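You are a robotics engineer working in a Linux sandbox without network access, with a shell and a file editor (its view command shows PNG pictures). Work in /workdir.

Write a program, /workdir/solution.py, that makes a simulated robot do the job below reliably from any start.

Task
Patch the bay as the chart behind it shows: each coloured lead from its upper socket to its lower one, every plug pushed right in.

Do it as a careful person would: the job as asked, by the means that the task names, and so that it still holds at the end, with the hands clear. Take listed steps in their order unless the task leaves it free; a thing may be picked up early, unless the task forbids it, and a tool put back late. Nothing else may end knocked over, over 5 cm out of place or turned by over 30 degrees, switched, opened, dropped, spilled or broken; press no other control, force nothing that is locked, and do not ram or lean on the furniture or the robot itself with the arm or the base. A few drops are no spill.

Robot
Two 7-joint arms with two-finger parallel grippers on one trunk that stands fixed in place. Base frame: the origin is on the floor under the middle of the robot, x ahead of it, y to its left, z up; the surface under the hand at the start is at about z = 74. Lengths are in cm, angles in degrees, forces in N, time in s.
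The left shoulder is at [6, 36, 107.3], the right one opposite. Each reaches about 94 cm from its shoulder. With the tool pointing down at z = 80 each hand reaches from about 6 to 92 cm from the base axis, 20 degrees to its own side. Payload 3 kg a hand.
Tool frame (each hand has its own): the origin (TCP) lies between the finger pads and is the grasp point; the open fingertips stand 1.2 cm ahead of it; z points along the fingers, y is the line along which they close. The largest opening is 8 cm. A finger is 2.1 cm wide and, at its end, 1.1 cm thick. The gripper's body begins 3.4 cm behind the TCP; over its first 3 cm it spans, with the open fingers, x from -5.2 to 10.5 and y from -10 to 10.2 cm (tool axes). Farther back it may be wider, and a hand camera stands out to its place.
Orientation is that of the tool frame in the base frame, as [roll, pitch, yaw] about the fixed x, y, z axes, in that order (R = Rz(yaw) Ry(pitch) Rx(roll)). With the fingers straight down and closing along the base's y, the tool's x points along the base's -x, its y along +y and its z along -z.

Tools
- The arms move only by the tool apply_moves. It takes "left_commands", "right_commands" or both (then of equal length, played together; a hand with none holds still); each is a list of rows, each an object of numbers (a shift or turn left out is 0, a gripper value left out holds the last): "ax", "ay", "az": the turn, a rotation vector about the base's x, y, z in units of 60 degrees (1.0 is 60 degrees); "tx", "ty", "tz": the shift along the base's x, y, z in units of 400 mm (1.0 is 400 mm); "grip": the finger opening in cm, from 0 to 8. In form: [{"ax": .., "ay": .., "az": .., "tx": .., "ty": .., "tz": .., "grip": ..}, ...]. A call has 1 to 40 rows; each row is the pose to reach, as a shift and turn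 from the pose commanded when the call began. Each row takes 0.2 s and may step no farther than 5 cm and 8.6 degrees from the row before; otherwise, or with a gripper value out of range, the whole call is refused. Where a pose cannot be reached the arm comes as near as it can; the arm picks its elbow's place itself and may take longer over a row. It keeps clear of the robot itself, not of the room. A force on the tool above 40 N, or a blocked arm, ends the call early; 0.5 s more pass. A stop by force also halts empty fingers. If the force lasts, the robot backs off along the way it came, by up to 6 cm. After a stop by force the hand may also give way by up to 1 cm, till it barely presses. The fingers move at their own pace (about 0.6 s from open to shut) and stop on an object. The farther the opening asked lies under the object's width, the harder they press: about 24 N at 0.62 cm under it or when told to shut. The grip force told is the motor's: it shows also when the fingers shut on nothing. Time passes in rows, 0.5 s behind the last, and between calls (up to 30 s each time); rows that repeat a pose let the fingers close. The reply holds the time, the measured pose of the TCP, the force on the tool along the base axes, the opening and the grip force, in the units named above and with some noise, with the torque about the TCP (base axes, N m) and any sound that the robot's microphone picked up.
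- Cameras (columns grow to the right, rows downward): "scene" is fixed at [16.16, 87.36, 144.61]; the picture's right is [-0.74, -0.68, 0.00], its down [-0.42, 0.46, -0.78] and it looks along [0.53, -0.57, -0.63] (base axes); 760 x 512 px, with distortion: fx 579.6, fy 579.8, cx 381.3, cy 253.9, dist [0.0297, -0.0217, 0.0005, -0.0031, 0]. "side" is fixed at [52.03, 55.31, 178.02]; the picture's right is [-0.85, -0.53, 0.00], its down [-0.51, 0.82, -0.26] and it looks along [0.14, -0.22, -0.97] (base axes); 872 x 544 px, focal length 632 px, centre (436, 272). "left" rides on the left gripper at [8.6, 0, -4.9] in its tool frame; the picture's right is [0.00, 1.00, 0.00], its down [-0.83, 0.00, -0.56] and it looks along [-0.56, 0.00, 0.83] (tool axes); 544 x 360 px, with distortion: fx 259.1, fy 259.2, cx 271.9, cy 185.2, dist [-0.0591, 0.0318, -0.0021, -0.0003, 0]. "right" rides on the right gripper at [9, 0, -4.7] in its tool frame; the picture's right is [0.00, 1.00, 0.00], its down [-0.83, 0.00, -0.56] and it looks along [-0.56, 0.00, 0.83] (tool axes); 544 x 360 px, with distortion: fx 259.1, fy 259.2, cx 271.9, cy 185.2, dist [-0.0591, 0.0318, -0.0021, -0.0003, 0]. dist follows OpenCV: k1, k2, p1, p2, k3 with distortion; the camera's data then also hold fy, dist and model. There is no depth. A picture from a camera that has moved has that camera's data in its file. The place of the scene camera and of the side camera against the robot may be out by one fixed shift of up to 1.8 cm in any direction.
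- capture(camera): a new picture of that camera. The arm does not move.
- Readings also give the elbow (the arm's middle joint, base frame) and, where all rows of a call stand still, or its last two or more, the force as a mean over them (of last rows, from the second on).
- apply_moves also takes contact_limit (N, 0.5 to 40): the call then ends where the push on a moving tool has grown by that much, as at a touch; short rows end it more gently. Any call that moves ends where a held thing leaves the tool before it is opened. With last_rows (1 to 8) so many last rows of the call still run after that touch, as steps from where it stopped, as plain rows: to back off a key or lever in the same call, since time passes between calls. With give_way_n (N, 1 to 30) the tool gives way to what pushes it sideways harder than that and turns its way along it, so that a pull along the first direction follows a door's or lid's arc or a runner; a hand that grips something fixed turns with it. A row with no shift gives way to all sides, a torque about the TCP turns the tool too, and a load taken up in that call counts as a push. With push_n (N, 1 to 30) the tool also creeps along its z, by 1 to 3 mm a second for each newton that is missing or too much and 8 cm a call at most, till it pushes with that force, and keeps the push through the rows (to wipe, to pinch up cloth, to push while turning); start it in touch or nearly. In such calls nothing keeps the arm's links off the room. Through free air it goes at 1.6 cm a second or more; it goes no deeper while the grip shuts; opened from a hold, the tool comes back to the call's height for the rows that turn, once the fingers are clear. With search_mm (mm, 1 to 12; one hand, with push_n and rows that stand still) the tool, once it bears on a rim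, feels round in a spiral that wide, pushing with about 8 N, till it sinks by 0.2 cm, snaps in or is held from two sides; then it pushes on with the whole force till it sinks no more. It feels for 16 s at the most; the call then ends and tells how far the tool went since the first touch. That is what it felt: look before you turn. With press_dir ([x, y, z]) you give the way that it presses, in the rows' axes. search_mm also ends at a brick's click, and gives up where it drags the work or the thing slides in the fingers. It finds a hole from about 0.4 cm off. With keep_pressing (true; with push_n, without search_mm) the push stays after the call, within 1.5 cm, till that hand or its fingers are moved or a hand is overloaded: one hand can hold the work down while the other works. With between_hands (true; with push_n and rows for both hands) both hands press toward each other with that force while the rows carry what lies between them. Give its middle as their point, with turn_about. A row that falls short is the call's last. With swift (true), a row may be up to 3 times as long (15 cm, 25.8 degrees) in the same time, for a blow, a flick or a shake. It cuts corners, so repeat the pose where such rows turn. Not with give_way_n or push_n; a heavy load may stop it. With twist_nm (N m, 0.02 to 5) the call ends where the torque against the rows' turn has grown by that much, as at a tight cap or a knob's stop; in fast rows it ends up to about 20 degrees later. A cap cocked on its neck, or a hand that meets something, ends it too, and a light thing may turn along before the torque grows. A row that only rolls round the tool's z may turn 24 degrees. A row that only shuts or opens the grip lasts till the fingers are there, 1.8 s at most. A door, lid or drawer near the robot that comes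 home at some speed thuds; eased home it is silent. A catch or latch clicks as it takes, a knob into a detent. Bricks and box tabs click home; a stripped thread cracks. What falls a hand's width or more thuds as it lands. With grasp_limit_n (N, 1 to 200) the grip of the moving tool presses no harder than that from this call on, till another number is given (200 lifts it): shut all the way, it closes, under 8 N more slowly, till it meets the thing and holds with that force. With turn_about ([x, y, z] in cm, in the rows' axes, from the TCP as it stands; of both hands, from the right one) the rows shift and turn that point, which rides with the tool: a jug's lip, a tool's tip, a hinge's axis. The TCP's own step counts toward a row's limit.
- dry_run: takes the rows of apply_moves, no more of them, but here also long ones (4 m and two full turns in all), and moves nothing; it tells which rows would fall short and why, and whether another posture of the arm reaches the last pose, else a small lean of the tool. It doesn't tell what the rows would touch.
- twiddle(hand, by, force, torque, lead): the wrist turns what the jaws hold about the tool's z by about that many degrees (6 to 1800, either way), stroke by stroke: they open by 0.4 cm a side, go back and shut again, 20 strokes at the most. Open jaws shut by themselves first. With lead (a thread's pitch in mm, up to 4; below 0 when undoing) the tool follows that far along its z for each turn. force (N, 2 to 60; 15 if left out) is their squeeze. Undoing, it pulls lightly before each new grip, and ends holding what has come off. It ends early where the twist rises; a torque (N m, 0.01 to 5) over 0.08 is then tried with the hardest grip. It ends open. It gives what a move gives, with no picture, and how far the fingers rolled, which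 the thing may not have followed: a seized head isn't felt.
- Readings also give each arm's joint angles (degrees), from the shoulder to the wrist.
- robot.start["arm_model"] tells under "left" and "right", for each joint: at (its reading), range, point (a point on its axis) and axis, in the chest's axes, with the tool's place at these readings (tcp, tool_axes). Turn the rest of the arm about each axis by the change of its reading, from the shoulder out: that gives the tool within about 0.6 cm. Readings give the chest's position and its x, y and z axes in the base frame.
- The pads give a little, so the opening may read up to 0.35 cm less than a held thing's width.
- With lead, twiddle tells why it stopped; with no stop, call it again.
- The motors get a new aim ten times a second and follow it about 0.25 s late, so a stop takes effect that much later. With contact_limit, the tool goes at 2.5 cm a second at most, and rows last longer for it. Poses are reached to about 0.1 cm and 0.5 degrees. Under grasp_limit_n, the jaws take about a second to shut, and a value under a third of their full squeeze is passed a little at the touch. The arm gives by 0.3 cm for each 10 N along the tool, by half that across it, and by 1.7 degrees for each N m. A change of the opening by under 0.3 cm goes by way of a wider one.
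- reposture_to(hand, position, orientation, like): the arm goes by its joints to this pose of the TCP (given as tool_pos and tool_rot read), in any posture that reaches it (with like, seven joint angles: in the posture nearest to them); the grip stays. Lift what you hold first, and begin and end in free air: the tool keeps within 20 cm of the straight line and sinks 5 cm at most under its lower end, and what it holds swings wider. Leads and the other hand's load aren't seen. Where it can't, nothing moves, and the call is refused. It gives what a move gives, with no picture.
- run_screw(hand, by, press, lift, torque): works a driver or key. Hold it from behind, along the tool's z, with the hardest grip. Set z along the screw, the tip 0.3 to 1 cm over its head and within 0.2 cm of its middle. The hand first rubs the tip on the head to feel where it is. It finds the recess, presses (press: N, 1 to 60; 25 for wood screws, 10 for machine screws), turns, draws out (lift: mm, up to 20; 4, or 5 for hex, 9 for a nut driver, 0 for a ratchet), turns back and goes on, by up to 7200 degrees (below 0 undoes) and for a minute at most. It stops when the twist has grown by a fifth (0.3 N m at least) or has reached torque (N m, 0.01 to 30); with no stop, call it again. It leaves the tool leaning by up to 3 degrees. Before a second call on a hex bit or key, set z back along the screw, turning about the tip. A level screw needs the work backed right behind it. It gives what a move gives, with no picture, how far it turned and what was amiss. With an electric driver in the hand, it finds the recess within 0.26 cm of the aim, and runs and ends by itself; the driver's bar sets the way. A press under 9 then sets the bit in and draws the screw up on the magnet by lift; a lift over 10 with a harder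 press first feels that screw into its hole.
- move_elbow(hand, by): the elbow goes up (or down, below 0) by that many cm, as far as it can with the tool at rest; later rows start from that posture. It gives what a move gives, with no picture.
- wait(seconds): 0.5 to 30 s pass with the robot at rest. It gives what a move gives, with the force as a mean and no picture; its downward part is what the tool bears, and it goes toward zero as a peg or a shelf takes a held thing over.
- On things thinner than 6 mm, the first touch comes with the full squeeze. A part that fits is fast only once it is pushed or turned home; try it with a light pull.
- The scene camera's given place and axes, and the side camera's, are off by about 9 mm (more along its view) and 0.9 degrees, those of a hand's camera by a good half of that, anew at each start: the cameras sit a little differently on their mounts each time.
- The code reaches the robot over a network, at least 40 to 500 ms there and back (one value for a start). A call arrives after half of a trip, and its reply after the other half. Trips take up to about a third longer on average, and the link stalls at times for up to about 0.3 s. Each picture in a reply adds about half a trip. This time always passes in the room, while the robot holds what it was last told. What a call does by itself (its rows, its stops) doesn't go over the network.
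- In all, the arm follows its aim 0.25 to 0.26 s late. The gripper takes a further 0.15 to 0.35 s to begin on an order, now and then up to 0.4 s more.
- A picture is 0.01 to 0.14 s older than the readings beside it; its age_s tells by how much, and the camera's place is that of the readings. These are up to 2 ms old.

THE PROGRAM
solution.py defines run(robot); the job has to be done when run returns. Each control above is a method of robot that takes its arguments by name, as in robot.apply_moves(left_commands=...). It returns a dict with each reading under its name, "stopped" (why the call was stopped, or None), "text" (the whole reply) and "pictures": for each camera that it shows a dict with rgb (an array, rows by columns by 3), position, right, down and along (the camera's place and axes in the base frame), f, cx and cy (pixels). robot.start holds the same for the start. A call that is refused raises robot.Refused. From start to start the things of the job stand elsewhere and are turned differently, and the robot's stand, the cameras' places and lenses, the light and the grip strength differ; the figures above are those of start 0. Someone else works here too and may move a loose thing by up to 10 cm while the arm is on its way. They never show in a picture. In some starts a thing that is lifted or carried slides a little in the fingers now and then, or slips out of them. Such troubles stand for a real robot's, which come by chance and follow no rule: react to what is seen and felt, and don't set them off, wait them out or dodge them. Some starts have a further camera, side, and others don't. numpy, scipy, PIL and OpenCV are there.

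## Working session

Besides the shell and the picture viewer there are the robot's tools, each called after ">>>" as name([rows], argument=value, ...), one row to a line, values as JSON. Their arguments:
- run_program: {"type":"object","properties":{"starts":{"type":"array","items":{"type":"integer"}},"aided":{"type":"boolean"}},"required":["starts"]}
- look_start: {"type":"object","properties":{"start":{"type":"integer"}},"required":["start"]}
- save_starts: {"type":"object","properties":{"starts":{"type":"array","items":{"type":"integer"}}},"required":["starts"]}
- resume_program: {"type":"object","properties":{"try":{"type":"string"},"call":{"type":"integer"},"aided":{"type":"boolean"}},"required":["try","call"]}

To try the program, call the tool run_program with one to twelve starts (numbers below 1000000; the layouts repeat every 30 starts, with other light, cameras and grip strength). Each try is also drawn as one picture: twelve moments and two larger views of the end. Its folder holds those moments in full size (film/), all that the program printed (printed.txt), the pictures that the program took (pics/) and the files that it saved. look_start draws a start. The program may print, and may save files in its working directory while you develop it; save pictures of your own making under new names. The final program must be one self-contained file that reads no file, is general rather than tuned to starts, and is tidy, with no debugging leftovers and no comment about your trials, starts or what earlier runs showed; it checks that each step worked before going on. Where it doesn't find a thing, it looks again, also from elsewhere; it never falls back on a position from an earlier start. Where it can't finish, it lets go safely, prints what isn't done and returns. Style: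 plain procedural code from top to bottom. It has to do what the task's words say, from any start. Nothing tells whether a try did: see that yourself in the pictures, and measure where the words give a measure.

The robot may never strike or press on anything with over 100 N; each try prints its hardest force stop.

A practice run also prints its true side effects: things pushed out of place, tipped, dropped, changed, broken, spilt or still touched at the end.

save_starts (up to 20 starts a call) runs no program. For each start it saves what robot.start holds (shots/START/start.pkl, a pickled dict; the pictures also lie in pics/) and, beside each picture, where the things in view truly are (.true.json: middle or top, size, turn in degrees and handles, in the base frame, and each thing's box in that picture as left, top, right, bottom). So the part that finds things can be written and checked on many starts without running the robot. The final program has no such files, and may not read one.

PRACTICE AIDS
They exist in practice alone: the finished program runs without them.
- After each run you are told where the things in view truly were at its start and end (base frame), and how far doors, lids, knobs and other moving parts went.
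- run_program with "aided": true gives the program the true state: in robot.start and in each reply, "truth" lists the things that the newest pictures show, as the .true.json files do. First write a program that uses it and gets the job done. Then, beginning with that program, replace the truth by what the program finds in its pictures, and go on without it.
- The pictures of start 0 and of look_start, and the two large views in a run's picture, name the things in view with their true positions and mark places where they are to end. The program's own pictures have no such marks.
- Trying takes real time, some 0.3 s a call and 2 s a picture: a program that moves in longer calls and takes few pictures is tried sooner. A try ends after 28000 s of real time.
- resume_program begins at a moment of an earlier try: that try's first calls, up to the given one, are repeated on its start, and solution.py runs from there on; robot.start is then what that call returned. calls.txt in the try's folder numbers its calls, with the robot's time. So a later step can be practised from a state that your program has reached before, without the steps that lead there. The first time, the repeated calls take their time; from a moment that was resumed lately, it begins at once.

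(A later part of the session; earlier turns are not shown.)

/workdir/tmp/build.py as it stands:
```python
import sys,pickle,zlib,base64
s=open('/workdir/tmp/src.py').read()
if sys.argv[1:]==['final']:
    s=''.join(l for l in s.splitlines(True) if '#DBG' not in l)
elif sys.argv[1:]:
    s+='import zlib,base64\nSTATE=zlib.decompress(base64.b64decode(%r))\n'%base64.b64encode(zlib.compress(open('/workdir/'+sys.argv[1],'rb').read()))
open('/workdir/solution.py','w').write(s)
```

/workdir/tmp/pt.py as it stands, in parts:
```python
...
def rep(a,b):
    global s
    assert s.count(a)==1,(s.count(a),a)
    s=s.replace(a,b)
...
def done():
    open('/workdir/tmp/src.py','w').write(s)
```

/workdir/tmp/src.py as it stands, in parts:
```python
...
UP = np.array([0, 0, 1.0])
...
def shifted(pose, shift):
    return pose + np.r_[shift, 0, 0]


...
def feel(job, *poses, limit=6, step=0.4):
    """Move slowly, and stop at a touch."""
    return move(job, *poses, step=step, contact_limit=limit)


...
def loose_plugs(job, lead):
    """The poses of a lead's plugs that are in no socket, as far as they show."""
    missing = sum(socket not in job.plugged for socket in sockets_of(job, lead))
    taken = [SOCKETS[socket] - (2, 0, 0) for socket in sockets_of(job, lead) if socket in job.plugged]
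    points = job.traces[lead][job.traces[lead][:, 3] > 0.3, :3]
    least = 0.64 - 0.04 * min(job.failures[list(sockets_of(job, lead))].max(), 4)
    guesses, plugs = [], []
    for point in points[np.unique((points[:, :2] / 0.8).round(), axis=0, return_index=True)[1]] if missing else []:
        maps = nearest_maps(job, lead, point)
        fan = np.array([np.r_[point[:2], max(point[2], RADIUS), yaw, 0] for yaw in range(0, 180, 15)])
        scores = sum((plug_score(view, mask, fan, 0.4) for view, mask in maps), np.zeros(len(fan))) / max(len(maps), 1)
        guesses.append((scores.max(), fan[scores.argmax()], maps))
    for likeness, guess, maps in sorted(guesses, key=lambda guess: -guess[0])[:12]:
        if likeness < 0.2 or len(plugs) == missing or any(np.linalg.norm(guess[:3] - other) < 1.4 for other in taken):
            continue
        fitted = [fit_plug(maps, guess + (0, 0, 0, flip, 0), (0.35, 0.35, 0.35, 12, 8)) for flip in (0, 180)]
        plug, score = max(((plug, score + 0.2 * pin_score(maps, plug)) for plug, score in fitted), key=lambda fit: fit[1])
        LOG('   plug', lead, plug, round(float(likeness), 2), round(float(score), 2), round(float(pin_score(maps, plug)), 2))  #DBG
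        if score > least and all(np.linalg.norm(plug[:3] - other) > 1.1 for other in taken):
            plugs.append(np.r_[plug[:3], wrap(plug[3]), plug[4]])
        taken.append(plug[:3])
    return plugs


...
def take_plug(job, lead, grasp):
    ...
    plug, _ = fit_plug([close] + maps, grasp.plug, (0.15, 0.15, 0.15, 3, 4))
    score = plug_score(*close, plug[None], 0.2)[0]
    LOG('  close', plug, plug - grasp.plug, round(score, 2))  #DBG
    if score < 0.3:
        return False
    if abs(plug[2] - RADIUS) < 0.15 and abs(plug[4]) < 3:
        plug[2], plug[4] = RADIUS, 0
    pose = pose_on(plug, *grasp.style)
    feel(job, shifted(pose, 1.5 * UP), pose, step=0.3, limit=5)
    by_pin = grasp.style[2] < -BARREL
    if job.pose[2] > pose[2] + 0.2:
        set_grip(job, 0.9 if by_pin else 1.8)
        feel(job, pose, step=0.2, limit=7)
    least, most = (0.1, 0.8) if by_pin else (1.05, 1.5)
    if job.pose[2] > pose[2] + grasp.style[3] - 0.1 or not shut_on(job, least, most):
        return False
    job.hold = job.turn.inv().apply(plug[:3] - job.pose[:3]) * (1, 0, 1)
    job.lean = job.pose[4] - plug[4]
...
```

```bash
cd /workdir; sed -n 1010,1290p tmp/src.py
```

```text
    The far plug is set down first, well back from the bay and to the side that the cable curls to.
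    The hand then sinks along a curve that keeps the cable slack.
    """
    start, y = job.pose, goal[1] + 17 * curling_side(job, lead, grasp.plug)
    hanging = length_behind(grasp) + 1.5
    top = np.r_[front_edge(job, y) + 9.4, y, hanging, goal[3:]]
    over = np.clip(job.traces[lead][:, 1].mean(), -30, 30)
    risen = np.r_[np.clip(start[0], top[0], top[0] + 4), over, hanging + 4, start[3:]]
    curve = [np.r_[top[:2] + (goal[:2] - top[:2]) * np.sin(a),
                   goal[2] + (top[2] - goal[2]) * np.cos(a) * (1 - 0.5 * np.sin(2 * a)), goal[3:]]
             for a in np.radians([0, 11, 22, 34, 45, 56])]
    if not (carry(job, shifted(start, 8 * UP), risen) and move(job, shifted(top, 4 * UP), step=1.2)):
        return False
    take_reading(job, job.robot.wait(seconds=3))
    return holding(job) and move(job, *curve, shifted(goal, 7 * UP), step=1.2) and feel(job, goal, step=0.5)


def carry_plug(job, goal):
    """Bring the second plug of a lead over the other leads, and the hand to the goal."""
    over = shifted(goal, (-2.5, 0, 3.5))
    for lift in (4, 7, 10):
        risen = shifted(job.pose, lift * UP)
        if all(fits(job, pose) for pose in np.linspace(risen, over, 8)):
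            break
    return carry(job, risen, over) and feel(job, shifted(goal, 2 * UP), goal, step=0.5)


def start_pin(job, socket):
    """Put the pin into the socket as far as its spring; true if it is in.

    A pin that misses the hole feels for it, and one that jams askew is rocked while it is pushed.
    """
    at_face = with_plug_at(job, SOCKETS[socket] - (TIP, 0, 0))
    push = dict(push_n=8, press_dir=about_z(job.bay[3]).apply([1.0, 0, 0]).tolist())
    capture(job)  #DBG
    feel(job, shifted(at_face, (-0.4, 0, 0)), step=0.2, limit=5)
    feel(job, shifted(at_face, (-0.2, 0, 0)), shifted(at_face, (1.7, 0, 0)), step=0.2, limit=5)
    LOG('  direct', job.pose - at_face)  #DBG
    if holding(job) and job.pose[0] - at_face[0] < 1.55:
        play(job, [row(job)] * 5, **push)
        LOG('  pushed', job.pose - at_face)  #DBG
    if holding(job) and job.pose[0] - at_face[0] < 0.7:
        play(job, [row(job)] * 3, search_mm=8, **push)
    LOG('  pin', job.pose - at_face)  #DBG
    way = 1 if job.pose[2] > at_face[2] else -1
    for tilt in (3, 3, 3, -9, -3, -3):
        if holding(job) and 0.35 < job.pose[0] - at_face[0] < 1.45:
            mouth = about_z(job.bay[3]).apply(SOCKETS[socket] + (0.4, 0, 0) - job.pose[:3])
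            play(job, [row(job, turn=(0, -way * tilt * min(part, 1), 0)) for part in (0.5, 1, 1, 1)],
                 turn_about=mouth.tolist(), **push)
            LOG('  rock', job.pose - at_face)  #DBG
    capture(job)  #DBG
    return holding(job) and job.pose[0] - at_face[0] > 1.25 and np.linalg.norm(job.pose[1:3] - at_face[1:3]) < 1.6


def push_home(job, socket):
    """With the fingers astride the relief, push on the barrel's shoulder; true if the plug is home."""
    behind = np.r_[SOCKETS[socket] + (HOME - 2, 0, 0.58), 0, PUSH_TILT]
    feel(job, shifted(behind, (0.2, 0, 0)))
    for _ in range(3):
        feel(job, behind)
        if set_grip(job, 0.85) < 1.05:
            break
        set_grip(job, 2.2)
        behind[0] -= 0.8
    snapped = False
    for force in (17, 24):
        feel(job, np.r_[HOME + 0.5, behind[1:]], step=0.2, limit=force)
        short, snapped = HOME - job.pose[0], snapped or 'snap' in job.reply['text']
        astride = job.reply['left_opening'] < 1.1 and job.pose[2] < behind[2] + 0.25
        home = short < 0.2 if snapped else astride and -0.3 < short < 0.12
        LOG('  home', socket, round(short, 2), snapped, home)  #DBG
        if home or not astride:
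            break
        move(job, shifted(job.pose, (-0.5, 0, 0)))
    if job.reply['left_opening'] > 1.1:
        set_grip(job, 2.2)
    move(job, np.r_[HOME - 1.5, job.pose[1:]], step=0.4, grip=2.2)
    return home


def let_go(job):
    """Lower whatever the fingers are shut on to the table, clear of the bay, and open them."""
    if job.reply['left_grip_force'] > 8:
        if job.reply['left_opening'] > 0.1 and job.pose[2] > tip_depth(job.pose[4]) + 0.5:
            move(job, np.r_[min(job.pose[0], -7.5), job.pose[1:]], step=0.7)
            feel(job, np.r_[job.pose[:2], tip_depth(job.pose[4]) + 0.3, job.pose[3:]], limit=4)
        set_grip(job, job.reply['left_opening'] + 1.4)


def draw_out(job, lead, grasp):
    """Pull a held cable away from its plug as far as its plugged end and the room allow; true if it came."""
    start, behind = shifted(job.pose, 3 * UP), length_behind(grasp)
    pulls = [(length, turn) for length in np.arange(1, LEAD - behind + 5 if astray(job, lead) else 4)
             for turn in (0, -30, 30, -60, 60)]
    for length, turn in sorted(pulls, key=lambda pull: -pull[0] * np.cos(np.radians(pull[1]))):
        goal = shifted(start, -length * direction(grasp.plug[3] + turn))
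        if (front_edge(job, goal[1]) + 3 < goal[0] < -8 and fits(job, goal)
                and np.linalg.norm(goal[:3] - SOCKETS[anchor_of(job, lead)]) < 0.85 * behind):
            return carry(job, shifted(start, -2 * UP), goal)
    return True


def park(job, lead, grasp):
    """Lay the held lead down with its plug in the open: a free lead as a whole, or else just this end."""
    plug, anchor = grasp.plug, anchor_of(job, lead)
    whole = anchor is None and abs(wrap(grasp.pose[3] - plug[3])) < 90
    if anchor is not None:
        job.plugged[anchor] = job.plugged.pop(anchor)  # the last in this list lies uppermost
        if grasp.style is None and not (draw_out(job, lead, grasp) and length_behind(grasp) > LEAD - 9):
            return
    if whole:
        side, others = curling_side(job, lead, plug), [other for other in range(COLUMNS) if other != lead]
        spots = [(0.02 * abs(y - plug[1]) + 0.5 * trailing_cost(job, others, y, side), x, y, 0)
                 for x in (-7, -9) for y in range(-36, 37, 2) if abs(y + 17 * side) < 40]
    else:
        spots = []
        for back, aside, yaw, side in itertools.product((4, 6, 8, 10), range(6, 21, 2), (80, 100, 120), (-1, 1)):
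            y = side * aside + (plug[1] - 13 * side if anchor is None else SOCKETS[anchor, 1])
            x = front_edge(job, y) + back
            cost = 0.06 * abs(aside - SWEEP) + 0.1 * abs(back - 6) + 0.01 * abs(yaw - 100)
            if abs(wrap(side * yaw - plug[3])) < 125:
                spots.append((cost, x, y, side * yaw))
    goal = parking(job, lead, grasp, spots)
    LOG('  park', plug, goal, whole)  #DBG
    if goal is not None:
        start, ahead = job.pose, shifted(goal, 3 * UP + 1.5 * direction(goal[3] + plug[3] - grasp.pose[3]))
        if whole:
            arrived = carry_lead(job, lead, grasp, ahead)
        else:
            height = max(start[2] + 1, 7)
            arrived = carry(job, np.r_[start[:2], height, start[3:]], np.r_[ahead[:2], height, goal[3:]], ahead)
        if arrived:
            feel(job, goal, limit=4)


def plug_up(job, lead, grasp, socket):
    """Put the held plug into the socket before it and push it home, or else lay it down; true if it is home."""
    if getattr(job, 'spoil', '') == 'f': job.spoil = ''; park(job, lead, grasp); return False  #DBG
    if getattr(job, 'spoil', '') == 'h': job.spoil = ''; start_pin(job, socket); feel(job, with_plug_at(job, SOCKETS[socket] - (TIP - 1.15, 0, 0))); set_grip(job, 2.2); job.plugged[socket] = True; return True  #DBG
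    if holding(job) and start_pin(job, socket):
        set_grip(job, 2.2)
        job.plugged[socket] = push_home(job, socket)
        return job.plugged[socket]
    if holding(job):
        move(job, np.r_[min(job.pose[0], -7.5), job.pose[1:]], step=0.7)
        park(job, lead, grasp)
    return False


def push_again(job, socket):
    """Push a plug that stands out; one that only hangs in the socket's mouth is taken and set in anew."""
    lead, plug = lead_of(job, socket), plug_in(job, socket)
    if plug[0] < -BARREL / 2 - 1.45:
        style = 26, 0, 1.1, 0.55
        grasp = SimpleNamespace(pose=pose_on(plug, *style), opening=2.6, style=style, plug=plug)
        if not take_plug(job, lead, grasp):
            return False
        del job.plugged[socket]
        return plug_up(job, lead, grasp, socket)
    pose = np.r_[SOCKETS[socket] + (HOME - 2.5, 0, 0.58), 0, PUSH_TILT]
    if hover(job, shifted(pose, (0, 0, 10 - pose[2])), 2.2):
        feel(job, pose)
        job.plugged[socket] = job.pose[2] < pose[2] + 1 and push_home(job, socket)
    return job.plugged[socket]


def shift_lead(job, lead, limit):
    """Move a lead's loose plug into the open, if there is a way to take it that costs under the limit."""
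    grasp = cheapest([shifting_grasp(job, lead, plug) for plug in job.plugs[lead]] + [cable_grasp(job, lead)])
    kind = getattr(job, 'spoil', '')  #DBG
    if kind == 'p': grasp = cheapest(best_grasp(job, lead, plug, [(3 + tilt / 50, (tilt, 0, -2.9, 0.45), 1.4) for tilt in (0, 13, 26)]) for plug in job.plugs[lead])  #DBG
    if kind == 'c': grasp = cable_grasp(job, lead)  #DBG
    LOG('  shift', grasp)  #DBG
    if grasp is None or grasp.cost > limit:
        return False
    job.tried.append(grasp.pose)
    if (take_plug if grasp.style else take_cable)(job, lead, grasp):
        park(job, lead, grasp)
    return True


def fill(job, socket, side):
    """Make one attempt at putting the right plug into a socket; true if it is home.

    A plug that cannot be taken well where it lies is only moved into the open.
    """
    lead = lead_of(job, socket)
    first, limit = anchor_of(job, lead) is None, 12 + 4 * job.failures[socket]
    grasp = cheapest(plug_grasp(job, lead, plug, socket) for plug in job.plugs[lead]
                     if not first or curling_side(job, lead, plug) != -side)
    LOG('  option', grasp and vars(grasp))  #DBG
    job.spoil = FORCE.pop(0) if FORCE else ''  #DBG
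    if job.spoil in ('p', 'c'): grasp = None  #DBG
    cost = min(grasp.cost, limit) if grasp else limit
    if (cost > 3 and shift_lead(job, lead, cost)) or cost == limit:
        return False
    if not take_plug(job, lead, grasp):
        job.tried.append(grasp.pose)
        return False
    ready = with_plug_at(job, SOCKETS[socket] - (TIP + 1.3, 0, 0))
    if carry_lead(job, lead, grasp, ready) if first else carry_plug(job, ready):
        return plug_up(job, lead, grasp, socket)
    if holding(job):
        job.tried.append(grasp.pose)
        park(job, lead, grasp)
    return False


def clear_right_arm(job):
    """Take the idle arm back to its own side, out of the left one's way."""
    way = job.shoulder * (1, -1, 1) + (29, -4, 110) - job.reply['right_tool_pos']
    count = int(np.linalg.norm(way) / 4) + 1
    rows = [row(job, way * (n + 1) / count) for n in range(count)]
    take_reading(job, job.robot.apply_moves(right_commands=rows))


def patch(job):
    """Fill socket after socket, looking the table over before each; returns what is not done."""
    retry = None
    while True:
        SAVE(job, 'job%03d' % int(job.reply['clock']))  #DBG
        survey(job)
        undone = [socket for socket in range(2 * COLUMNS) if not job.plugged.get(socket)]
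        wanted = [socket for socket in undone if job.failures[socket] < 12]
        if not wanted or job.failures.sum() > 45:
            return undone
        if job.failures.sum() > MAXFAIL or job.reply['clock'] > MAXCLOCK: return undone  #DBG
        half_in = [socket for socket in wanted if socket in job.plugged]
        socket, side = (half_in[0], 0) if half_in else next_step(job, wanted, retry)
        strays = [other for other in wanted
                  if other != socket and job.failures[other] < 4 and astray(job, lead_of(job, other))]
        LOG('STEP', job.reply['clock'], 'socket', socket, 'lead', lead_of(job, socket), 'side', side, 'strays', strays, 'half', half_in)  #DBG
        done = False
        with contextlib.suppress(job.robot.Refused):
            if half_in:
                done = push_again(job, socket)
            elif strays:
                socket = strays[0]
                shift_lead(job, lead_of(job, socket), 12 + 4 * job.failures[socket])
            else:
                done = fill(job, socket, side)
        let_go(job)
        LOG('RESULT', done)  #DBG
        job.misses = 0 if done else job.misses + 1
        job.failures[socket] += bool(half_in) or not done
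        retry = socket if job.failures[socket] % 3 and not done else None


def run(robot):
    shoulder = np.add(robot.start['arm_model']['left']['point'][1], robot.start['chest position']) * (1, 1, 0)
    job = SimpleNamespace(robot=robot, shoulder=shoulder, bay=np.zeros(4), mount=np.zeros(6), pose=np.zeros(5),
                          first_view=None, table=None, plugged={}, tried=[], misses=0, width=2 * RADIUS,
                          failures=np.zeros(2 * COLUMNS, int))
    if STATE: vars(job).update(pickle.loads(STATE)); take_reading(job, robot.start); print(patch(job)); return  #DBG
    take_reading(job, robot.start)
    clear_right_arm(job)
    if not find_bay(job):
        print('Not done: the bay was not found, so nothing is patched.')
        return
    if not read_chart(job):
        print('Not done: the chart could not be read, so nothing is patched.')
        return
    undone = patch(job)
    if undone: print('undone', undone); return  #DBG
    for socket in undone:
        print(f'Not done: the {"lower" if socket < COLUMNS else "upper"} socket {socket % COLUMNS + 1} '
              'from the left has no plug pushed right in.')
    if not undone:
        print('The bay is patched as the chart shows.')
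STATE = None; FORCE = []; MAXFAIL = 14; MAXCLOCK = 2600  #DBG
```

```bash
cd /workdir; cat tmp/lg.sh; cat tmp/pc.py; ls runs | tail -30; bash tmp/lg.sh 023_start66 935 985
```

```text
#!/bin/bash
# lg.sh run t0 t1 : compact log between clock times
python3 - "$@" <<'P'
import sys,re
run,t0,t1=sys.argv[1],float(sys.argv[2]),float(sys.argv[3]);t=0
for l in open(f'/workdir/runs/{run}/log.txt'):
    m=re.match(r'(?:  |survey |STEP )(\d+\.\d)',l)
    if m:t=float(m.group(1))
    if t0<=t<=t1 and ' look ' not in l:
        l=re.sub(r"'press_dir': \[[^]]*\],?",'',l);l=re.sub(r'np.float64\(([-\d.]{1,5})\d*\)',r'\1',l)
        l=re.sub(r'(\.\d\d)\d+',r'\1',l).replace("'contact_limit': ",'cl').replace('array','').replace("'",'')
        l=re.sub(r'stopped in row \d+ \(left hand\): the force on the tool changed.*','TOUCH',l)
        l=re.sub(r' +',' ',l)
        print(l.rstrip()[:200])
P
# pc.py run t0 t1 [cols] [width] [crop]: the non-survey left pictures taken between two times
import sys,re,glob,cv2,numpy as np,json,os
run=sys.argv[1];t0,t1=float(sys.argv[2]),float(sys.argv[3])
cols=int(sys.argv[4]) if len(sys.argv)>4 else 3;W=int(sys.argv[5]) if len(sys.argv)>5 else 544
d=f'/workdir/runs/{run}'
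calls={int(l.split()[0]):(float(l.split()[1]),l.split()[3]) for l in open(d+'/calls.txt')}
pics=sorted(glob.glob(d+'/pics/*_left.png'),key=lambda f:int(os.path.basename(f).split('_')[0]))[1:]
caps=[t for n,(t,k) in sorted(calls.items()) if k=='capture'][-len(pics):]
ims=[]
for t,f in zip(caps,pics):
    if t0<=t<=t1 and json.load(open(f[:-3]+'json'))['position'][2]<100:
        im=cv2.imread(f)
        if len(sys.argv)>6: x0,y0,x1,y1=map(int,sys.argv[6].split(','));im=im[y0:y1,x0:x1]
        im=cv2.resize(im,(W,W*im.shape[0]//im.shape[1]),interpolation=cv2.INTER_AREA if W<im.shape[1] else cv2.INTER_CUBIC)
        cv2.putText(im,f'{t} {os.path.basename(f)[:-9]}',(3,14),0,0.5,(0,255,255),1);ims.append(im)
while len(ims)%cols: ims.append(ims[0]*0)
cv2.imwrite('/workdir/tmp/v.png',np.vstack([np.hstack(ims[i:i+cols]) for i in range(0,len(ims),cols)]))
019_start4
019_start5
019_start6
019_start7
020_start6
021_start36
021_start38
021_start39
021_start40
021_start41
021_start42
021_start43
021_start44
021_start45
021_start46
021_start50
021_start51
022_start39
023_start60
023_start62
023_start65
023_start66
023_start69
023_start72
023_start73
023_start74
023_start75
023_start79
023_start80
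023_start81
 935.5 move carry_lead [-17.99 21.98 11.53 0.36 -0.3 ] [-0.2, -0.3, -0.2] 0.27 26.2
 939.1 move feel [-18.08 21.92 4.51 -0.04 0. ] [-0.9, 0.2, -0.3] 0.27 27.3 {cl6}
 941.5 move feel [-19.45 21.95 1.51 -0.04 0.3 ] [1.0, -0.5, -0.6] 0.27 26.9 {cl4}
 942.7 set_grip let_go [-19.46 21.96 1.52 -0.04 0.3 ] [-0.1, -1.0, 1.2] 1.71 0.0
RESULT False
 945.2 move withdraw [-19.34 22.17 22.15 -0.04 0.4 ] [-0.1, 0.2, -0.5] 1.71 0.0
 bay [0. 0. 0. 0.] 0.96
survey 955.0 unseen [] emptied set() [85, 118, 133, 62, 148, 181, 167, 147]
 out 1 [-1.4 10.5 2.8 0. 0. ] 0.42 0.42
 plug 4 [-9.7 23.58 0.71 9.31 0.26] 0.92 0.89
 plug 4 [-10.27 30.48 0.7 20.76 0.01] 0.83 0.88
 plug 5 [-17.48 -25.41 0.71 262.74 -0.13] 0.72 0.9
 plug 6 [-18.42 2.04 0.91 99.33 -8.45] 0.75 0.88
 plug 7 [-20.74 -14.92 0.72 251.35 -0.08] 0.73 0.9
 plan 2.3 Bl B W V P
STEP 955.0 socket 5 lead 4 side 1 strays [] half []
 option {cost: 0.0, pose: ([-10.79, 23.4 , 1.69, 9.31, 26.26]), opening: 3, style: (26, 0, 1.1, 0.55), plug: ([-9.7 , 23.58, 0.71, 9.31, 0.26])}
 964.2 move hover [-10.88 23.72 22.01 9.37 26.2 ] [0.4, -0.6, -0.4] 3.04 0.1
 966.9 move hover [-10.72 23.16 5.87 9.41 26.3 ] [-0.4, 0.4, 1.2] 3.04 0.0
 close [-9.71 23.58 0.66 8.07 -0. ] [-0.01 -0. -0.05 -1.24 -0.26] 0.94
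 971.1 move feel [-10.77 23.55 1.49 7.93 25.9 ] [0.0, 0.1, 0.0] 3.04 0.1 {cl5} stopped in row 15 (left hand): the force on the tool passed its limit at 40 N (the readings are from after the stop); the
 972.7 set_grip shut_on [-10.77 23.55 1.49 7.93 25.9 ] [-0.2, 0.3, 0.0] 1.21 26.9
```

```bash
cd /workdir; bash tmp/lg.sh 021_start51 845 885
```

```text
 bay [ 0.04 -0. 0. 0. ] 0.97
survey 848.2 unseen [] emptied set() [142, 178, 114, 111, 142, 155, 200, 132]
 plug 0 [-17.27 -6.3 0.85 240.65 -5.31] 0.74 0.89
 plug 1 [ -6.81 -21.44 0.74 309.6 0.32] 0.68 0.69
 plug 1 [ -5.38 -19.54 0.84 337.07 3.96] 0.62 0.66
 plug 4 [-6.01 33.42 0.73 23.09 1.18] 0.9 0.91
 plug 4 [-4.3 29.47 0.72 22.88 0.63] 0.86 0.9
 plug 5 [-12.73 -34.26 0.71 329.85 -0.35] 0.8 0.91
 plug 5 [-10.61 -30.54 0.7 330.37 -0.03] 0.75 0.93
 plug 6 [-18.97 2.11 0.81 88.29 -0.56] 0.91 0.84
 plug 7 [-18.47 -15.15 0.86 254.11 -5.84] 0.75 0.93
STEP 848.2 socket 5 lead 4 half []
 option {cost: 0.0, pose: ([-7.04, 32.98, 1.7 , 23.09, 27.18]), opening: 3, style: (26, 0, 1.1, 0.55), plug: ([-6.01, 33.42, 0.73, 23.09, 1.18])}
 option {cost: 0.0, pose: ([-5.32, 29.04, 1.7 , 22.88, 26.63]), opening: 3, style: (26, 0, 1.1, 0.55), plug: ([-4.3 , 29.47, 0.72, 22.88, 0.63])}
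 side -1 2.56
 side 1 1.98
 861.2 move hover [-6.83 25.88 22.13 22.94 26.5 ] [-0.1, 0.4, -0.2] 2.98 0.1
 865.7 move feel [-5.02 28.92 16.05 22.95 26.8 ] [0.3, 0.6, -1.1] 2.98 0.1 {cl6}
 867.8 move hover [-5.3 29.08 5.91 22.54 26.6 ] [0.3, 0.2, 0.1] 2.98 0.0
 close [-4.31 29.48 0.71 22.1 0.31] [-0.01 0.01 -0.01 -0.78 -0.32] 0.96
 872.6 move feel [-5.47 28.99 1.58 22.42 26.2 ] [-0.5, 0.4, 0.1] 2.98 0.2 {cl5} stopped in row 16 (left hand): the force on the tool passed its limit at 40 N (the readings are from after the stop); th
 873.9 set_grip shut_on [-5.44 29.03 1.56 22.52 26.3 ] [0.3, 0.1, -0.1] 1.21 40.8
```

```bash
cd /workdir; grep -a "passed its limit at 40" runs/02[013]*/log.txt | cut -c1-700; echo; grep -a -c "TOUCH\|force on the tool changed" runs/023*/log.txt; ls runs/023_start66; cat runs/023_start66/printed.txt | tail -20; grep -a -A12 " 971.1 move" runs/023_start66/log.txt | cut -c1-250
```

```text
runs/021_start43/log.txt:  1215.4 set_grip shut_on [-18.07   8.57   1.78 109.51  26.2 ] [-0.3, -0.6, 1.3] 1.26 38.5  stopped in row 1 (left hand): the force on the tool passed its limit at 40 N (the readings are from after the stop); the commanded pose is now the measured one 
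runs/021_start51/log.txt:  872.6 move feel [-5.47 28.99  1.58 22.42 26.2 ] [-0.5, 0.4, 0.1] 2.98 0.2 {'contact_limit': 5} stopped in row 16 (left hand): the force on the tool passed its limit at 40 N (the readings are from after the stop); the commanded pose is now the measured one 
runs/023_start66/log.txt:  971.1 move feel [-10.77  23.55   1.49   7.93  25.9 ] [0.0, 0.1, 0.0] 3.04 0.1 {'contact_limit': 5} stopped in row 15 (left hand): the force on the tool passed its limit at 40 N (the readings are from after the stop); the commanded pose is now the measured one 

runs/023_start60/log.txt:28
runs/023_start62/log.txt:22
runs/023_start65/log.txt:26
runs/023_start66/log.txt:24
runs/023_start69/log.txt:19
runs/023_start72/log.txt:36
runs/023_start73/log.txt:26
runs/023_start74/log.txt:23
runs/023_start75/log.txt:26
runs/023_start79/log.txt:22
runs/023_start80/log.txt:22
runs/023_start81/log.txt:14
calls.txt
film
film.png
job024.pkl
job1022.pkl
job1085.pkl
job1143.pkl
job119.pkl
job1206.pkl
job1266.pkl
job205.pkl
job282.pkl
job347.pkl
job435.pkl
job524.pkl
job595.pkl
job661.pkl
job724.pkl
job805.pkl
job879.pkl
job942.pkl
log.txt
pics
printed.txt
solution.py
truth.pkl
The bay is patched as the chart shows.
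  971.1 move feel [-10.77  23.55   1.49   7.93  25.9 ] [0.0, 0.1, 0.0] 3.04 0.1 {'contact_limit': 5} stopped in row 15 (left hand): the force on the tool passed its limit at 40 N (the readings are from after the stop); the commanded pose is now the m
  972.7 set_grip shut_on [-10.77  23.55   1.49   7.93  25.9 ] [-0.2, 0.3, 0.0] 1.21 26.9   
  987.1 move feel [-11.86  25.34  35.61   8.06  25.9 ] [0.0, 0.2, -0.5] 1.21 27.1 {'contact_limit': 5}  
  988.2 move feel [-11.76  25.33  36.77   8.01  25.8 ] [-0.4, 0.2, -0.7] 1.21 26.6 {'contact_limit': 5}  
  991.5 move carry_lead [-15.79  10.6   36.94  -0.04  26.1 ] [-0.3, 1.0, -0.3] 1.21 27.3   
  1000.5 move carry_lead [-9.62 -0.71 14.53 -0.14 26.1 ] [0.2, 0.3, 0.3] 1.21 27.1   
  1002.7 move carry_lead [-6.91 -6.4  10.63 -0.2  25.4 ] [-0.2, 0.4, -0.1] 1.22 26.9   
  1006.3 move feel [-6.52 -6.29  3.59  0.16 25.8 ] [0.4, -0.5, 0.0] 1.22 27.1 {'contact_limit': 6}  
  1007.9 move feel [-5.76 -6.33  3.52  0.21 26.4 ] [0.4, 0.3, -0.4] 1.22 27.4 {'contact_limit': 5}  
  1011.0 move feel [-3.95 -6.31  3.65 -0.3  25.8 ] [4.0, -1.5, -2.1] 1.22 27.2 {'contact_limit': 5} stopped in row 12 (left hand): the force on the tool changed by as much as was asked; the commanded pose now lies on the row's line, as far along as t
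  direct [ 1.4  -0.01  0.06 -0.3  -0.1 ]
  1012.6 start_pin plug_up [-3.55 -6.3   3.65 -0.16 25.7 ] [-4.0, -0.4, 0.5] 1.22 26.8 {'push_n': 8, 'press_dir': [0.9999962968527133, -0.002721448301980933, 0.0]}  
  pushed [ 1.8   0.    0.06 -0.16 -0.2 ]
```

```bash
cd /workdir; python3 tmp/pc.py 023_start66 955 975 3 544
```

```text
(no output)
```

View /workdir/tmp/v.png

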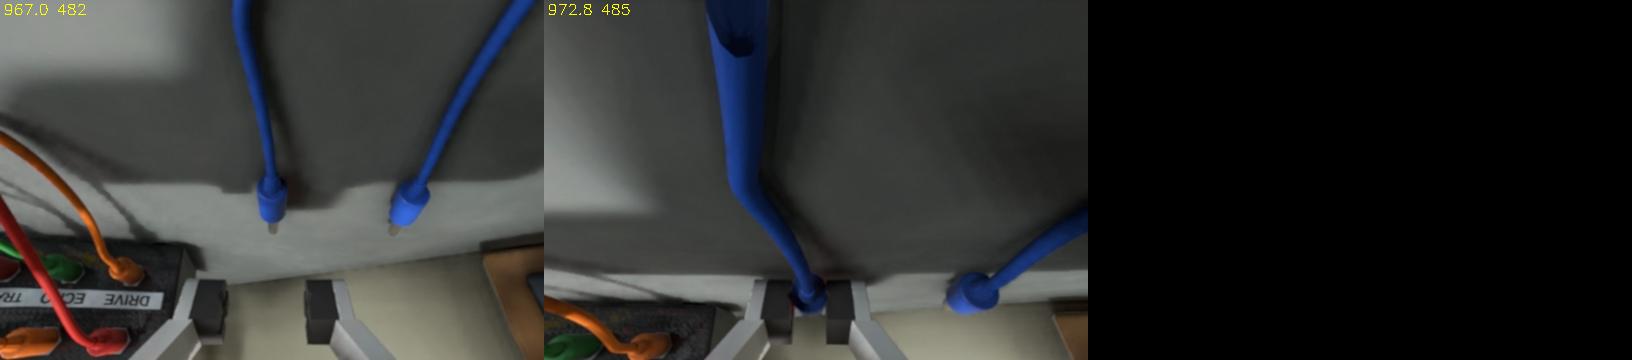

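```bash
cd /workdir; cat > tmp/zz.py <<'P'
import re,glob,numpy as np
f=lambda s:np.array([float(x) for x in s.split()])
rows=[]
for fn in sorted(glob.glob('runs/023*/log.txt')):
    L=open(fn,errors='ignore').read().split('\n')
    for i,l in enumerate(L):
        if l.startswith('  close ['):
            plug=f(re.search(r'\[([^]]*)\]',l).group(1))
            j=i-1
            while 'move hover' not in L[j]: j-=1
            k=j
            while k>0 and not (L[k].startswith('  option {') or L[k].startswith('  shift namespace') or L[k].startswith('STEP')): k-=1
            m=re.search(r"pose'?[:=] ?array\(\[([^]]*)\]",L[k])
            if not m or 'move feel' not in L[i+1]: continue
            gp=f(m.group(1).replace(',',' '))
            hp=f(re.search(r'\[([^]]*)\]',L[j]).group(1)); ep=f(re.search(r'\[([^]]*)\]',L[i+1]).group(1))
            td=1.2*np.cos(np.radians(ep[4]))+1.05*abs(np.sin(np.radians(ep[4])))
            rows.append(np.r_[hp[:3]-gp[:3]-(0,0,4),ep[2]-gp[2],ep[2]-td,gp[4],'stopped' in L[i+1]])
R=np.array(rows);np.set_printoptions(precision=2,suppress=True,linewidth=200)
print(len(R));print('hover err pct',np.percentile(R[:,:3],[0,5,25,50,75,95,100],axis=0))
s=R[:,5]>20
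print('end z - goal, clearance (tilt>20)',np.percentile(R[s][:,3:5],[0,5,25,50,75,95,100],axis=0))
print(np.corrcoef(R[s&(R[:,6]==0)][:,2],R[s&(R[:,6]==0)][:,3]))
print(R[R[:,4].argsort()[:15]])
P
python3 tmp/zz.py
```

```text
205
hover err pct [[-0.37 -0.51 -0.29]
 [-0.22 -0.22 -0.2 ]
 [-0.06 -0.08 -0.08]
 [ 0.    0.01  0.  ]
 [ 0.06  0.09  0.08]
 [ 0.16  0.2   0.21]
 [ 0.36  0.38  0.51]]
end z - goal, clearance (tilt>20) [[-0.23 -0.05]
 [-0.18 -0.02]
 [-0.09  0.08]
 [-0.03  0.13]
 [ 0.03  0.2 ]
 [ 0.1   0.28]
 [ 0.16  3.1 ]]
[[ 1.   -0.37]
 [-0.37  1.  ]]
[[ 0.07 -0.24  0.18 -0.2  -0.05 26.26  1.  ]
 [-0.06 -0.16  0.51 -0.18 -0.04 26.08  0.  ]
 [-0.11  0.27  0.11 -0.19 -0.03 26.55  0.  ]
 [-0.02 -0.02  0.18 -0.23 -0.03 25.8   0.  ]
 [-0.09 -0.01  0.12 -0.18 -0.03 25.9   0.  ]
 [-0.08 -0.08  0.29 -0.17 -0.02 25.84  0.  ]
 [ 0.04  0.18  0.29 -0.16 -0.01 26.46  0.  ]
 [-0.02 -0.09 -0.09 -0.2   0.   27.07  0.  ]
 [ 0.2   0.27 -0.2  -0.17  0.01 27.45  0.  ]
 [ 0.08  0.08  0.16 -0.14  0.03 26.27  0.  ]
 [-0.05  0.01  0.15 -0.12  0.03 26.03  1.  ]
 [ 0.06  0.07  0.02 -0.12  0.05 26.66  0.  ]
 [-0.1  -0.25  0.19 -0.1   0.05 26.76  0.  ]
 [ 0.06 -0.11  0.08 -0.14  0.05 26.27  0.  ]
 [-0.05 -0.01  0.08 -0.15  0.05 27.41  0.  ]]
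```

```bash
cd /workdir; bash tmp/sm.sh 023_start62 | cut -c1-220
```

```text
== 023_start62
41.0 s3 Yr at(-7,6,0.7,-1,0) 0.92 d1.65 pin(1.65,-0.04,-0.07) home 0.07s 
138.9 s2 Rl at(-3,22,0.7,7,1) 0.95 d1.57 pin(1.57,-0.03,-0.02) home 0.05s 
226.3 s1 Gr at(-8,-12,0.7,-25,-0) 0.79 d1.6 pin(1.6,-0.04,-0.03) home 1.01 home 0.01s 
314.9 s11 G at(-20,-6,1.1,-93,-12) 0.89 STOP@352.1 d-0.2 p-0.18 SEARCH pin(0.53,-0.06,0.2) rock(0.63,2.66) rock(0.78,5.76) rock(0.96,8.76) rock(0.95,-0.34) rock(1.16,-2.84) rock(1.52,-6.04) home -0.46 home -0.52   <<<<<
410.8 s11 G half home -0.45 home -0.44   <<<<<
457.9 s11 G at(-4,2,4.1,-13,28) 0.87 STOP@493.3 d0.9 p1.13 pin(1.13,-0.04,-0.15) rock(1.52,-3.31) home 0.07s 
523.4 s10 Y at(-18,-13,0.7,-96,1) 0.91 STOP@565.1 d1.24 p1.73 pin(1.73,-0.05,0.02) home 0.98 home -0.01s 
595.9 s7 Wl at(-8,-6,0.7,-0,-3) 0.48 d1.61 pin(1.61,-0.08,0.01) home 0.05s 
679.1 s4 Pr at(-8,14,0.7,4,0) 0.94 STOP@744.2 d1.32 p1.74 pin(1.74,-0.03,0.07) home 0.04s 
774.1 s0 Ol at(-4,-26,0.7,-13,0) 0.91 STOP@844.5 d1.39 p1.76 pin(1.76,-0.01,0.03) home 0.07s 
873.2 s9 O at(-19,31,0.7,99,-0) 0.93 STOP@919.6 d1.36 p1.76 pin(1.76,-0.02,-0.01) home 0.01s 
947.2 s8 R at(-17,20,0.7,94,-0) 0.93 STOP@986.6 d1.36 p1.77 pin(1.77,-0.05,-0.02) home 0.06s 
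1014.7 s6 Vr at(-12,-31,0.7,-16,-0) 0.91 STOP@1072.1 d1.37 p1.8 pin(1.8,0.,0.01) home 0.0s 
1102.1 s5 Bl at(1,30,0.8,-1,2) 0.95 d1.6 pin(1.6,-0.04,-0.01) home -0.01s 
1190.7 s12 B at(-19,9,0.7,89,0) 0.93 d1.67 pin(1.67,-0.05,0.02) home -0.01s 
1257.9 s13 V at(-19,-26,0.7,-94,-0) 0.88 STOP@1299.0 d1.2 p1.66 pin(1.66,-0.02,0.) home 0.03s 
1326.8 s15 P at(-17,-18,0.7,-91,-1) 0.93 d1.51 p1.86 pin(1.86,-0.04,0.) home 0.05s 
1391.1 s14 W at(-17,-0,0.8,92,-3) 0.82 STOP@1427.3 d1.01 p1.23 pin(1.23,-0.01,-0.08) rock(1.62,-3.28) home 0.05s 
```

```bash
cd /workdir; bash tmp/lg.sh 023_start62 325 500 | grep -v "^ plug\|^ bay\|hover\|withdraw" | cut -c1-150; python3 tmp/pc.py 023_start62 325 500 3 544
```

```text
 close [-20.44 -6.09 1.08 -93.27 -11.74] [-0.01 -0.02 0.09 0.21 -1.76] 0.89
 334.9 move feel [-20.34 -5.84 2.11 -81.49 -5.3 ] [-0.6, 0.0, 0.1] 2.97 0.2 {cl5}
 336.3 set_grip shut_on [-20.35 -5.82 2.11 -81.49 -5.3 ] [0.5, 0.9, 0.8] 1.22 40.0
 345.2 move feel [-8.62 2.08 11.48 -0.17 6.2 ] [-0.1, -0.7, 0.1] 1.22 39.9 {cl5}
 348.2 move feel [-6.03 2.12 7.93 0.3 6.9 ] [-0.6, -1.3, -0.1] 1.22 39.6 {cl6}
 350.5 move feel [-5.23 2.09 7.93 0.32 6.1 ] [-1.0, 0.2, 0.0] 1.22 39.6 {cl5}
 352.1 move feel [-4.96 2.09 8.01 -0.2 6.8 ] [-1.2, 0.4, 0.1] 1.22 39.8 {cl5} TOUCH
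 direct [-0.2 -0.01 0.05 -0.2 0.36]
 353.9 start_pin plug_up [-4.94 2.09 8. -0.3 6.8 ] [-9.0, 0.0, 1.5] 1.22 40.0 {push_n: 8, }
 pushed [-0.18 -0.01 0.04 -0.3 0.36]
 370.9 start_pin plug_up [-4.23 2.04 8.16 -0.21 6. ] [-8.0, 1.5, -2.8] 1.22 39.8 {search_mm: 8, push_n: 8, }
 pin [ 0.53 -0.06 0.2 -0.21 -0.44]
 372.5 start_pin plug_up [-4.13 2.06 8.04 -0.33 9.1 ] [-6.6, -1.5, -2.2] 1.22 40.2 {turn_about: [4.62, 0.05, -1.15], push_n: 8, }
 rock [ 0.63 -0.04 0.08 -0.33 2.66]
 374.1 start_pin plug_up [-3.98 2.06 7.81 -0.28 12.2 ] [-6.0, 0.9, -0.9] 1.22 39.5 {turn_about: [4.52, 0.03, -1.03], push_n: 8, }
 rock [ 0.78 -0.04 -0.15 -0.28 5.76]
 375.7 start_pin plug_up [-3.8 2.07 7.63 -0.21 15.2 ] [-5.1, 0.7, -0.1] 1.22 39.9 {turn_about: [4.37, 0.03, -0.80], push_n: 8, }
 rock [ 0.96 -0.03 -0.33 -0.21 8.76]
 377.3 start_pin plug_up [-3.81 2.09 8.12 -0.2 6.1 ] [-7.3, -0.3, -1.8] 1.22 40.4 {turn_about: [4.19, 0.02, -0.62], push_n: 8, }
 rock [ 0.95 -0.01 0.16 -0.2 -0.34]
 378.9 start_pin plug_up [-3.6 2.01 8.56 -0.2 3.6 ] [-1.0, 0.1, 0.7] 1.22 39.7 {turn_about: [4.20, 0.00, -1.11], push_n: 8, }
 rock [ 1.16 -0.09 0.6 -0.2 -2.84]
 380.5 start_pin plug_up [-3.24 2.07 8.78 -0.09 0.4 ] [-4.6, 0.4, 2.5] 1.22 40.3 {turn_about: [3.99, 0.08, -1.55], push_n: 8, }
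 rock [ 1.52 -0.03 0.82 -0.09 -6.04]
 382.8 set_grip plug_up [-3.25 2.07 8.78 -0.09 0.3 ] [0.1, 0.0, 0.1] 2.14 0.1
 385.3 move feel [-5.8 2.07 7.58 -0.09 27.1 ] [0.1, 0.9, -0.2] 2.14 0.1 {cl6}
 386.3 move feel [-5.94 2.09 7.55 -0.09 27. ] [-0.4, -0.2, -0.1] 2.14 0.0 {cl6}
 387.7 set_grip push_home [-5.94 2.1 7.57 -0.03 26.6 ] [0.7, 0.6, 0.2] 0.92 0.0
 391.1 move feel [-3.56 2.09 7.6 0.01 27. ] [-0.2, 1.0, -0.2] 0.92 0.0 {cl17}
 home 11 -0.46 False False
 392.1 move push_home [-4.05 2.05 7.56 0.03 27.3 ] [0.1, 0.2, 0.0] 0.92 0.0
 393.5 move feel [-3.5 2.13 7.61 -0.09 27. ] [0.8, -0.5, -0.9] 0.92 0.0 {cl24}
 home 11 -0.52 False False
 394.5 move push_home [-4.01 2.16 7.58 -0.09 27.1 ] [-0.3, -0.6, -0.8] 0.92 0.0
 396.1 move push_home [-5.54 2.13 7.57 -0.06 27. ] [0.7, 0.0, 0.2] 2.22 0.2
RESULT False
survey 410.8 unseen [] emptied set() [178, 224, 185, 128, 177, 150, 111, 147]
 out 3 [-1.3 2.1 2.8 0. 0. ] 0.3 0.3
 out 11 [-3.72 2.1 6.21 0. 12. ] 0.26 0.03
STEP 410.8 socket 11 lead 3 side 0 strays [] half [11]
 out 11 [-3.72 2.1 6.21 0. 12. ] 0.26 0.03
 424.2 move feel [-6.57 2.15 15.94 -0.13 27.1 ] [0.6, -0.1, -0.4] 2.18 0.0 {cl6}
 429.8 move feel [-6.42 2.13 7.52 0.16 26.8 ] [0.0, -0.1, -0.2] 2.18 0.0 {cl6}
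 431.0 move feel [-5.87 2.04 7.61 0.16 26.8 ] [-0.2, -0.2, -0.6] 2.18 0.1 {cl6}
 432.0 move feel [-5.99 2.15 7.59 -0.17 27.1 ] [-0.4, 0.1, -1.7] 2.18 0.1 {cl6}
 433.2 set_grip push_home [-5.98 2.15 7.57 -0.03 27.1 ] [-0.8, 0.5, -0.8] 0.77 0.0
 436.6 move feel [-3.57 2.18 7.6 -0.13 27. ] [-0.5, 0.3, 0.2] 0.77 0.0 {cl17}
 home 11 -0.45 False False
 437.7 move push_home [-4.02 2.05 7.6 -0.03 27.1 ] [0.3, -0.1, 0.0] 0.77 0.1
 439.1 move feel [-3.58 2.15 7.59 -0.13 27. ] [0.2, -0.2, -0.1] 0.77 0.1 {cl24}
 home 11 -0.44 False False
 440.1 move push_home [-4.08 2.13 7.6 -0.15 26.8 ] [1.0, 0.3, -0.3] 0.77 0.1
 441.7 move push_home [-5.56 2.19 7.55 -0.13 27.1 ] [0.6, -0.6, -0.4] 2.18 0.1
RESULT False
survey 457.9 unseen [] emptied {11} [170, 245, 167, 117, 185, 169, 103, 144]
 out 3 [-1.3 2.1 2.8 0. 0. ] 0.42 0.42
 out 11 [-3.72 2.1 6.21 0. 12. ] 0.25 0.0
STEP 457.9 socket 11 lead 3 side 0 strays [] half []
 option {cost: 2.54, pose: ([ -4.71, 2.21, 4.72, -11.45, 41.49]), opening: 3, style: (6, 0, 0.5, 0.38), plug: ([ -3.78, 2.02, 4.26, -11.45, 35.49])}
 471.0 move feel [ -4.6 2.2 15.98 -11.28 41.5 ] [-0.1, 0.2, -0.3] 2.98 0.1 {cl6}
 close [ -3.66 1.96 4.1 -12.66 27.9 ] [ 0.13 -0.06 -0.16 -1.21 -7.59] 0.87
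 478.3 move feel [ -4.57 2.11 4.68 -12.82 34. ] [-0.9, -0.1, 0.2] 2.98 0.0 {cl5}
 480.4 set_grip shut_on [ -4.55 2.07 4.67 -12.82 34. ] [-1.8, 1.1, 0.5] 1.26 39.7
 485.2 move feel [-8.61 2.03 11.42 0.02 6. ] [0.0, -0.3, -0.5] 1.26 39.6 {cl5}
 488.2 move feel [-6.1 2.12 7.93 -0.08 6.1 ] [1.0, 0.0, -0.5] 1.26 40.3 {cl6}
 490.5 move feel [-5.27 2.1 7.97 -0.08 6.1 ] [-0.2, 0.3, -0.9] 1.26 39.9 {cl5}
 493.3 move feel [-3.92 2.06 7.74 -0.08 5.9 ] [0.6, -1.1, -3.4] 1.26 39.3 {cl5} TOUCH
 direct [ 0.9 -0.04 -0.18 -0.08 -0.21]
 495.1 start_pin plug_up [-3.69 2.06 7.77 -0. 5.6 ] [-5.6, -1.5, -3.1] 1.26 39.8 {push_n: 8, }
 pushed [ 1.13 -0.04 -0.15 -0. -0.51]
 pin [ 1.13 -0.04 -0.15 -0. -0.51]
 496.7 start_pin plug_up [-3.3 2.08 7.98 -0.18 2.8 ] [-2.9, -1.6, -3.8] 1.26 40.6 {turn_about: [4.08, 0.03, -0.76], push_n: 8, }
 rock [ 1.52 -0.02 0.06 -0.18 -3.31]
 498.9 set_grip plug_up [-3.29 2.08 7.99 -0.18 2.7 ] [-0.7, 0.4, -0.1] 2.15 0.0
```

View /workdir/tmp/v.png

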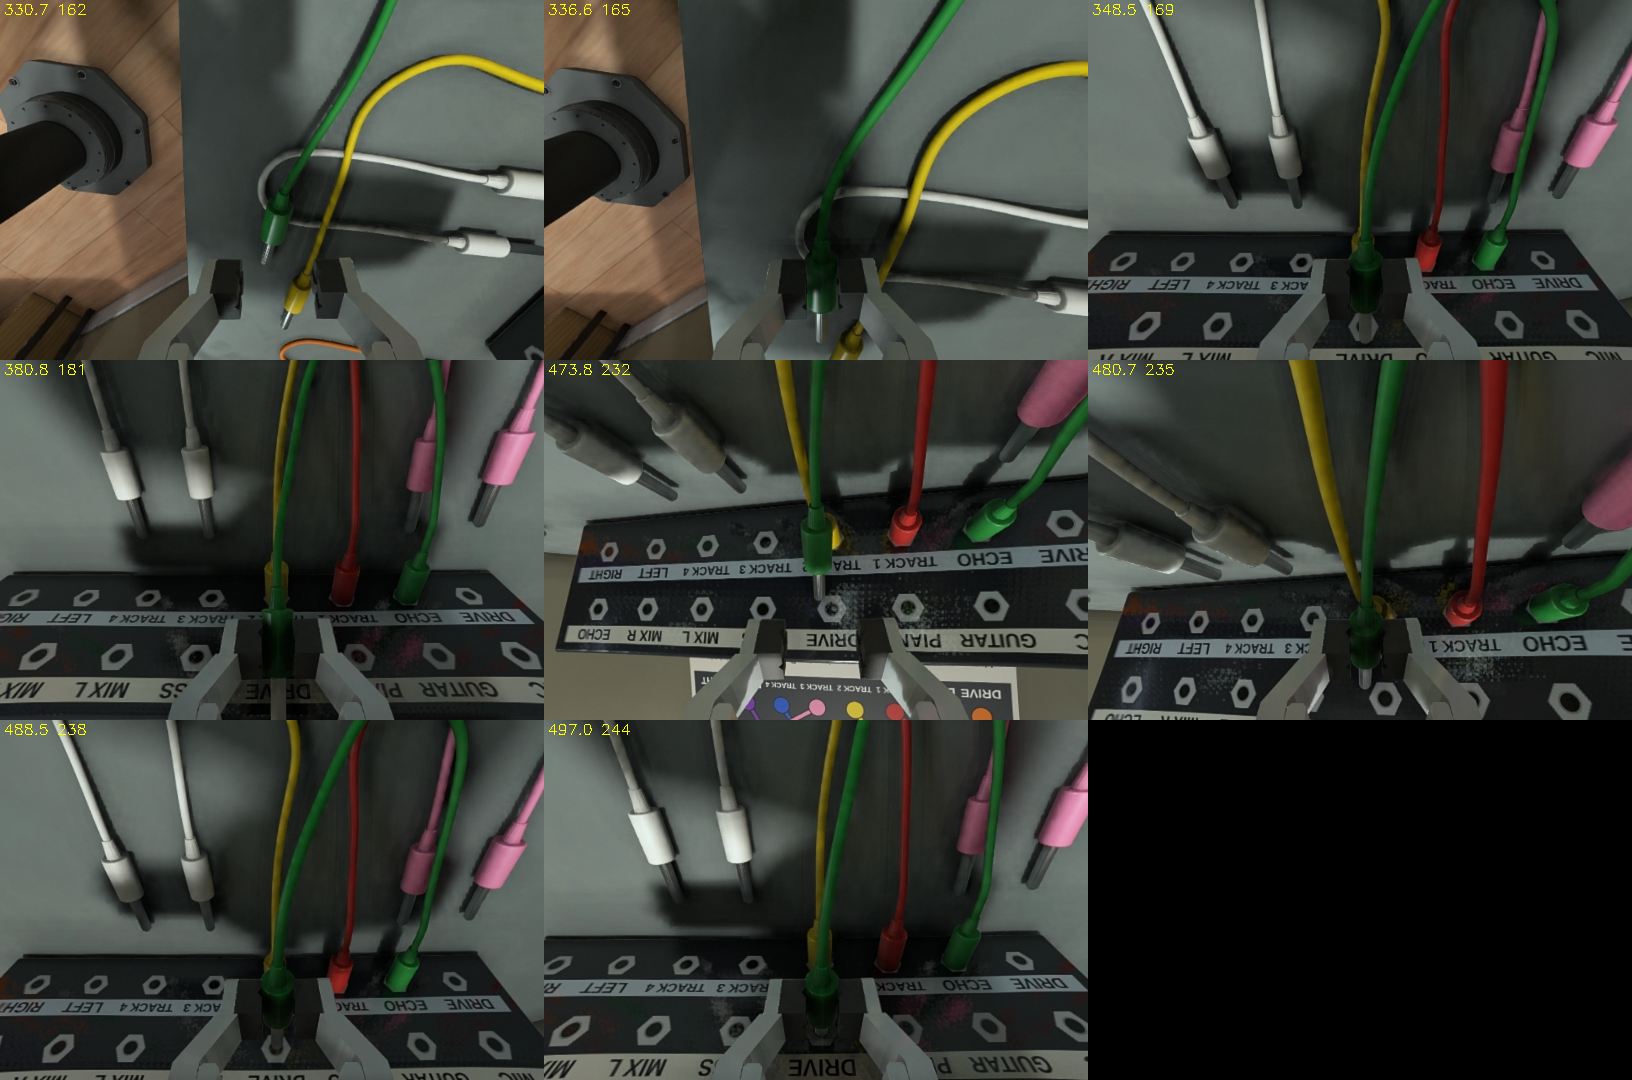

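```bash
cd /workdir; cat tmp/pt.py; cat > tmp/p7.py <<'P'
from pt import *
rep("""    feel(job, shifted(pose, 1.5 * UP), pose, step=0.3, limit=5)
""","""    if feel(job, shifted(pose, 1.5 * UP), shifted(pose, 0.5 * UP), step=0.3, limit=5):
        feel(job, pose, step=0.15, limit=5)
""")
rep("least = 0.64 - 0.04","least = 0.62 - 0.04")
done()
P
cd tmp; python3 p7.py; cd ..; cp tmp/src.py tmp/src_v6.py; python3 tmp/build.py final; python3 -m py_compile solution.py && python3 -m pyflakes solution.py; awk 'length>120{print FILENAME": "FNR": "length}' solution.py; python3 tmp/build.py
```

```text
s=open('/workdir/tmp/src.py').read()
def rep(a,b):
    global s
    assert s.count(a)==1,(s.count(a),a)
    s=s.replace(a,b)
def repdef(name,new):
    global s
    i=s.index('def '+name+'(');j=s.index('\n\n\n',i)
    s=s[:i]+new.strip('\n')+s[j:]
def done():
    open('/workdir/tmp/src.py','w').write(s)
solution.py: 560: 122
solution.py: 629: 122
solution.py: 824: 128
solution.py: 840: 122
solution.py: 842: 124
solution.py: 866: 122
solution.py: 877: 127
solution.py: 882: 124
python3.13: No module named pyflakes
```

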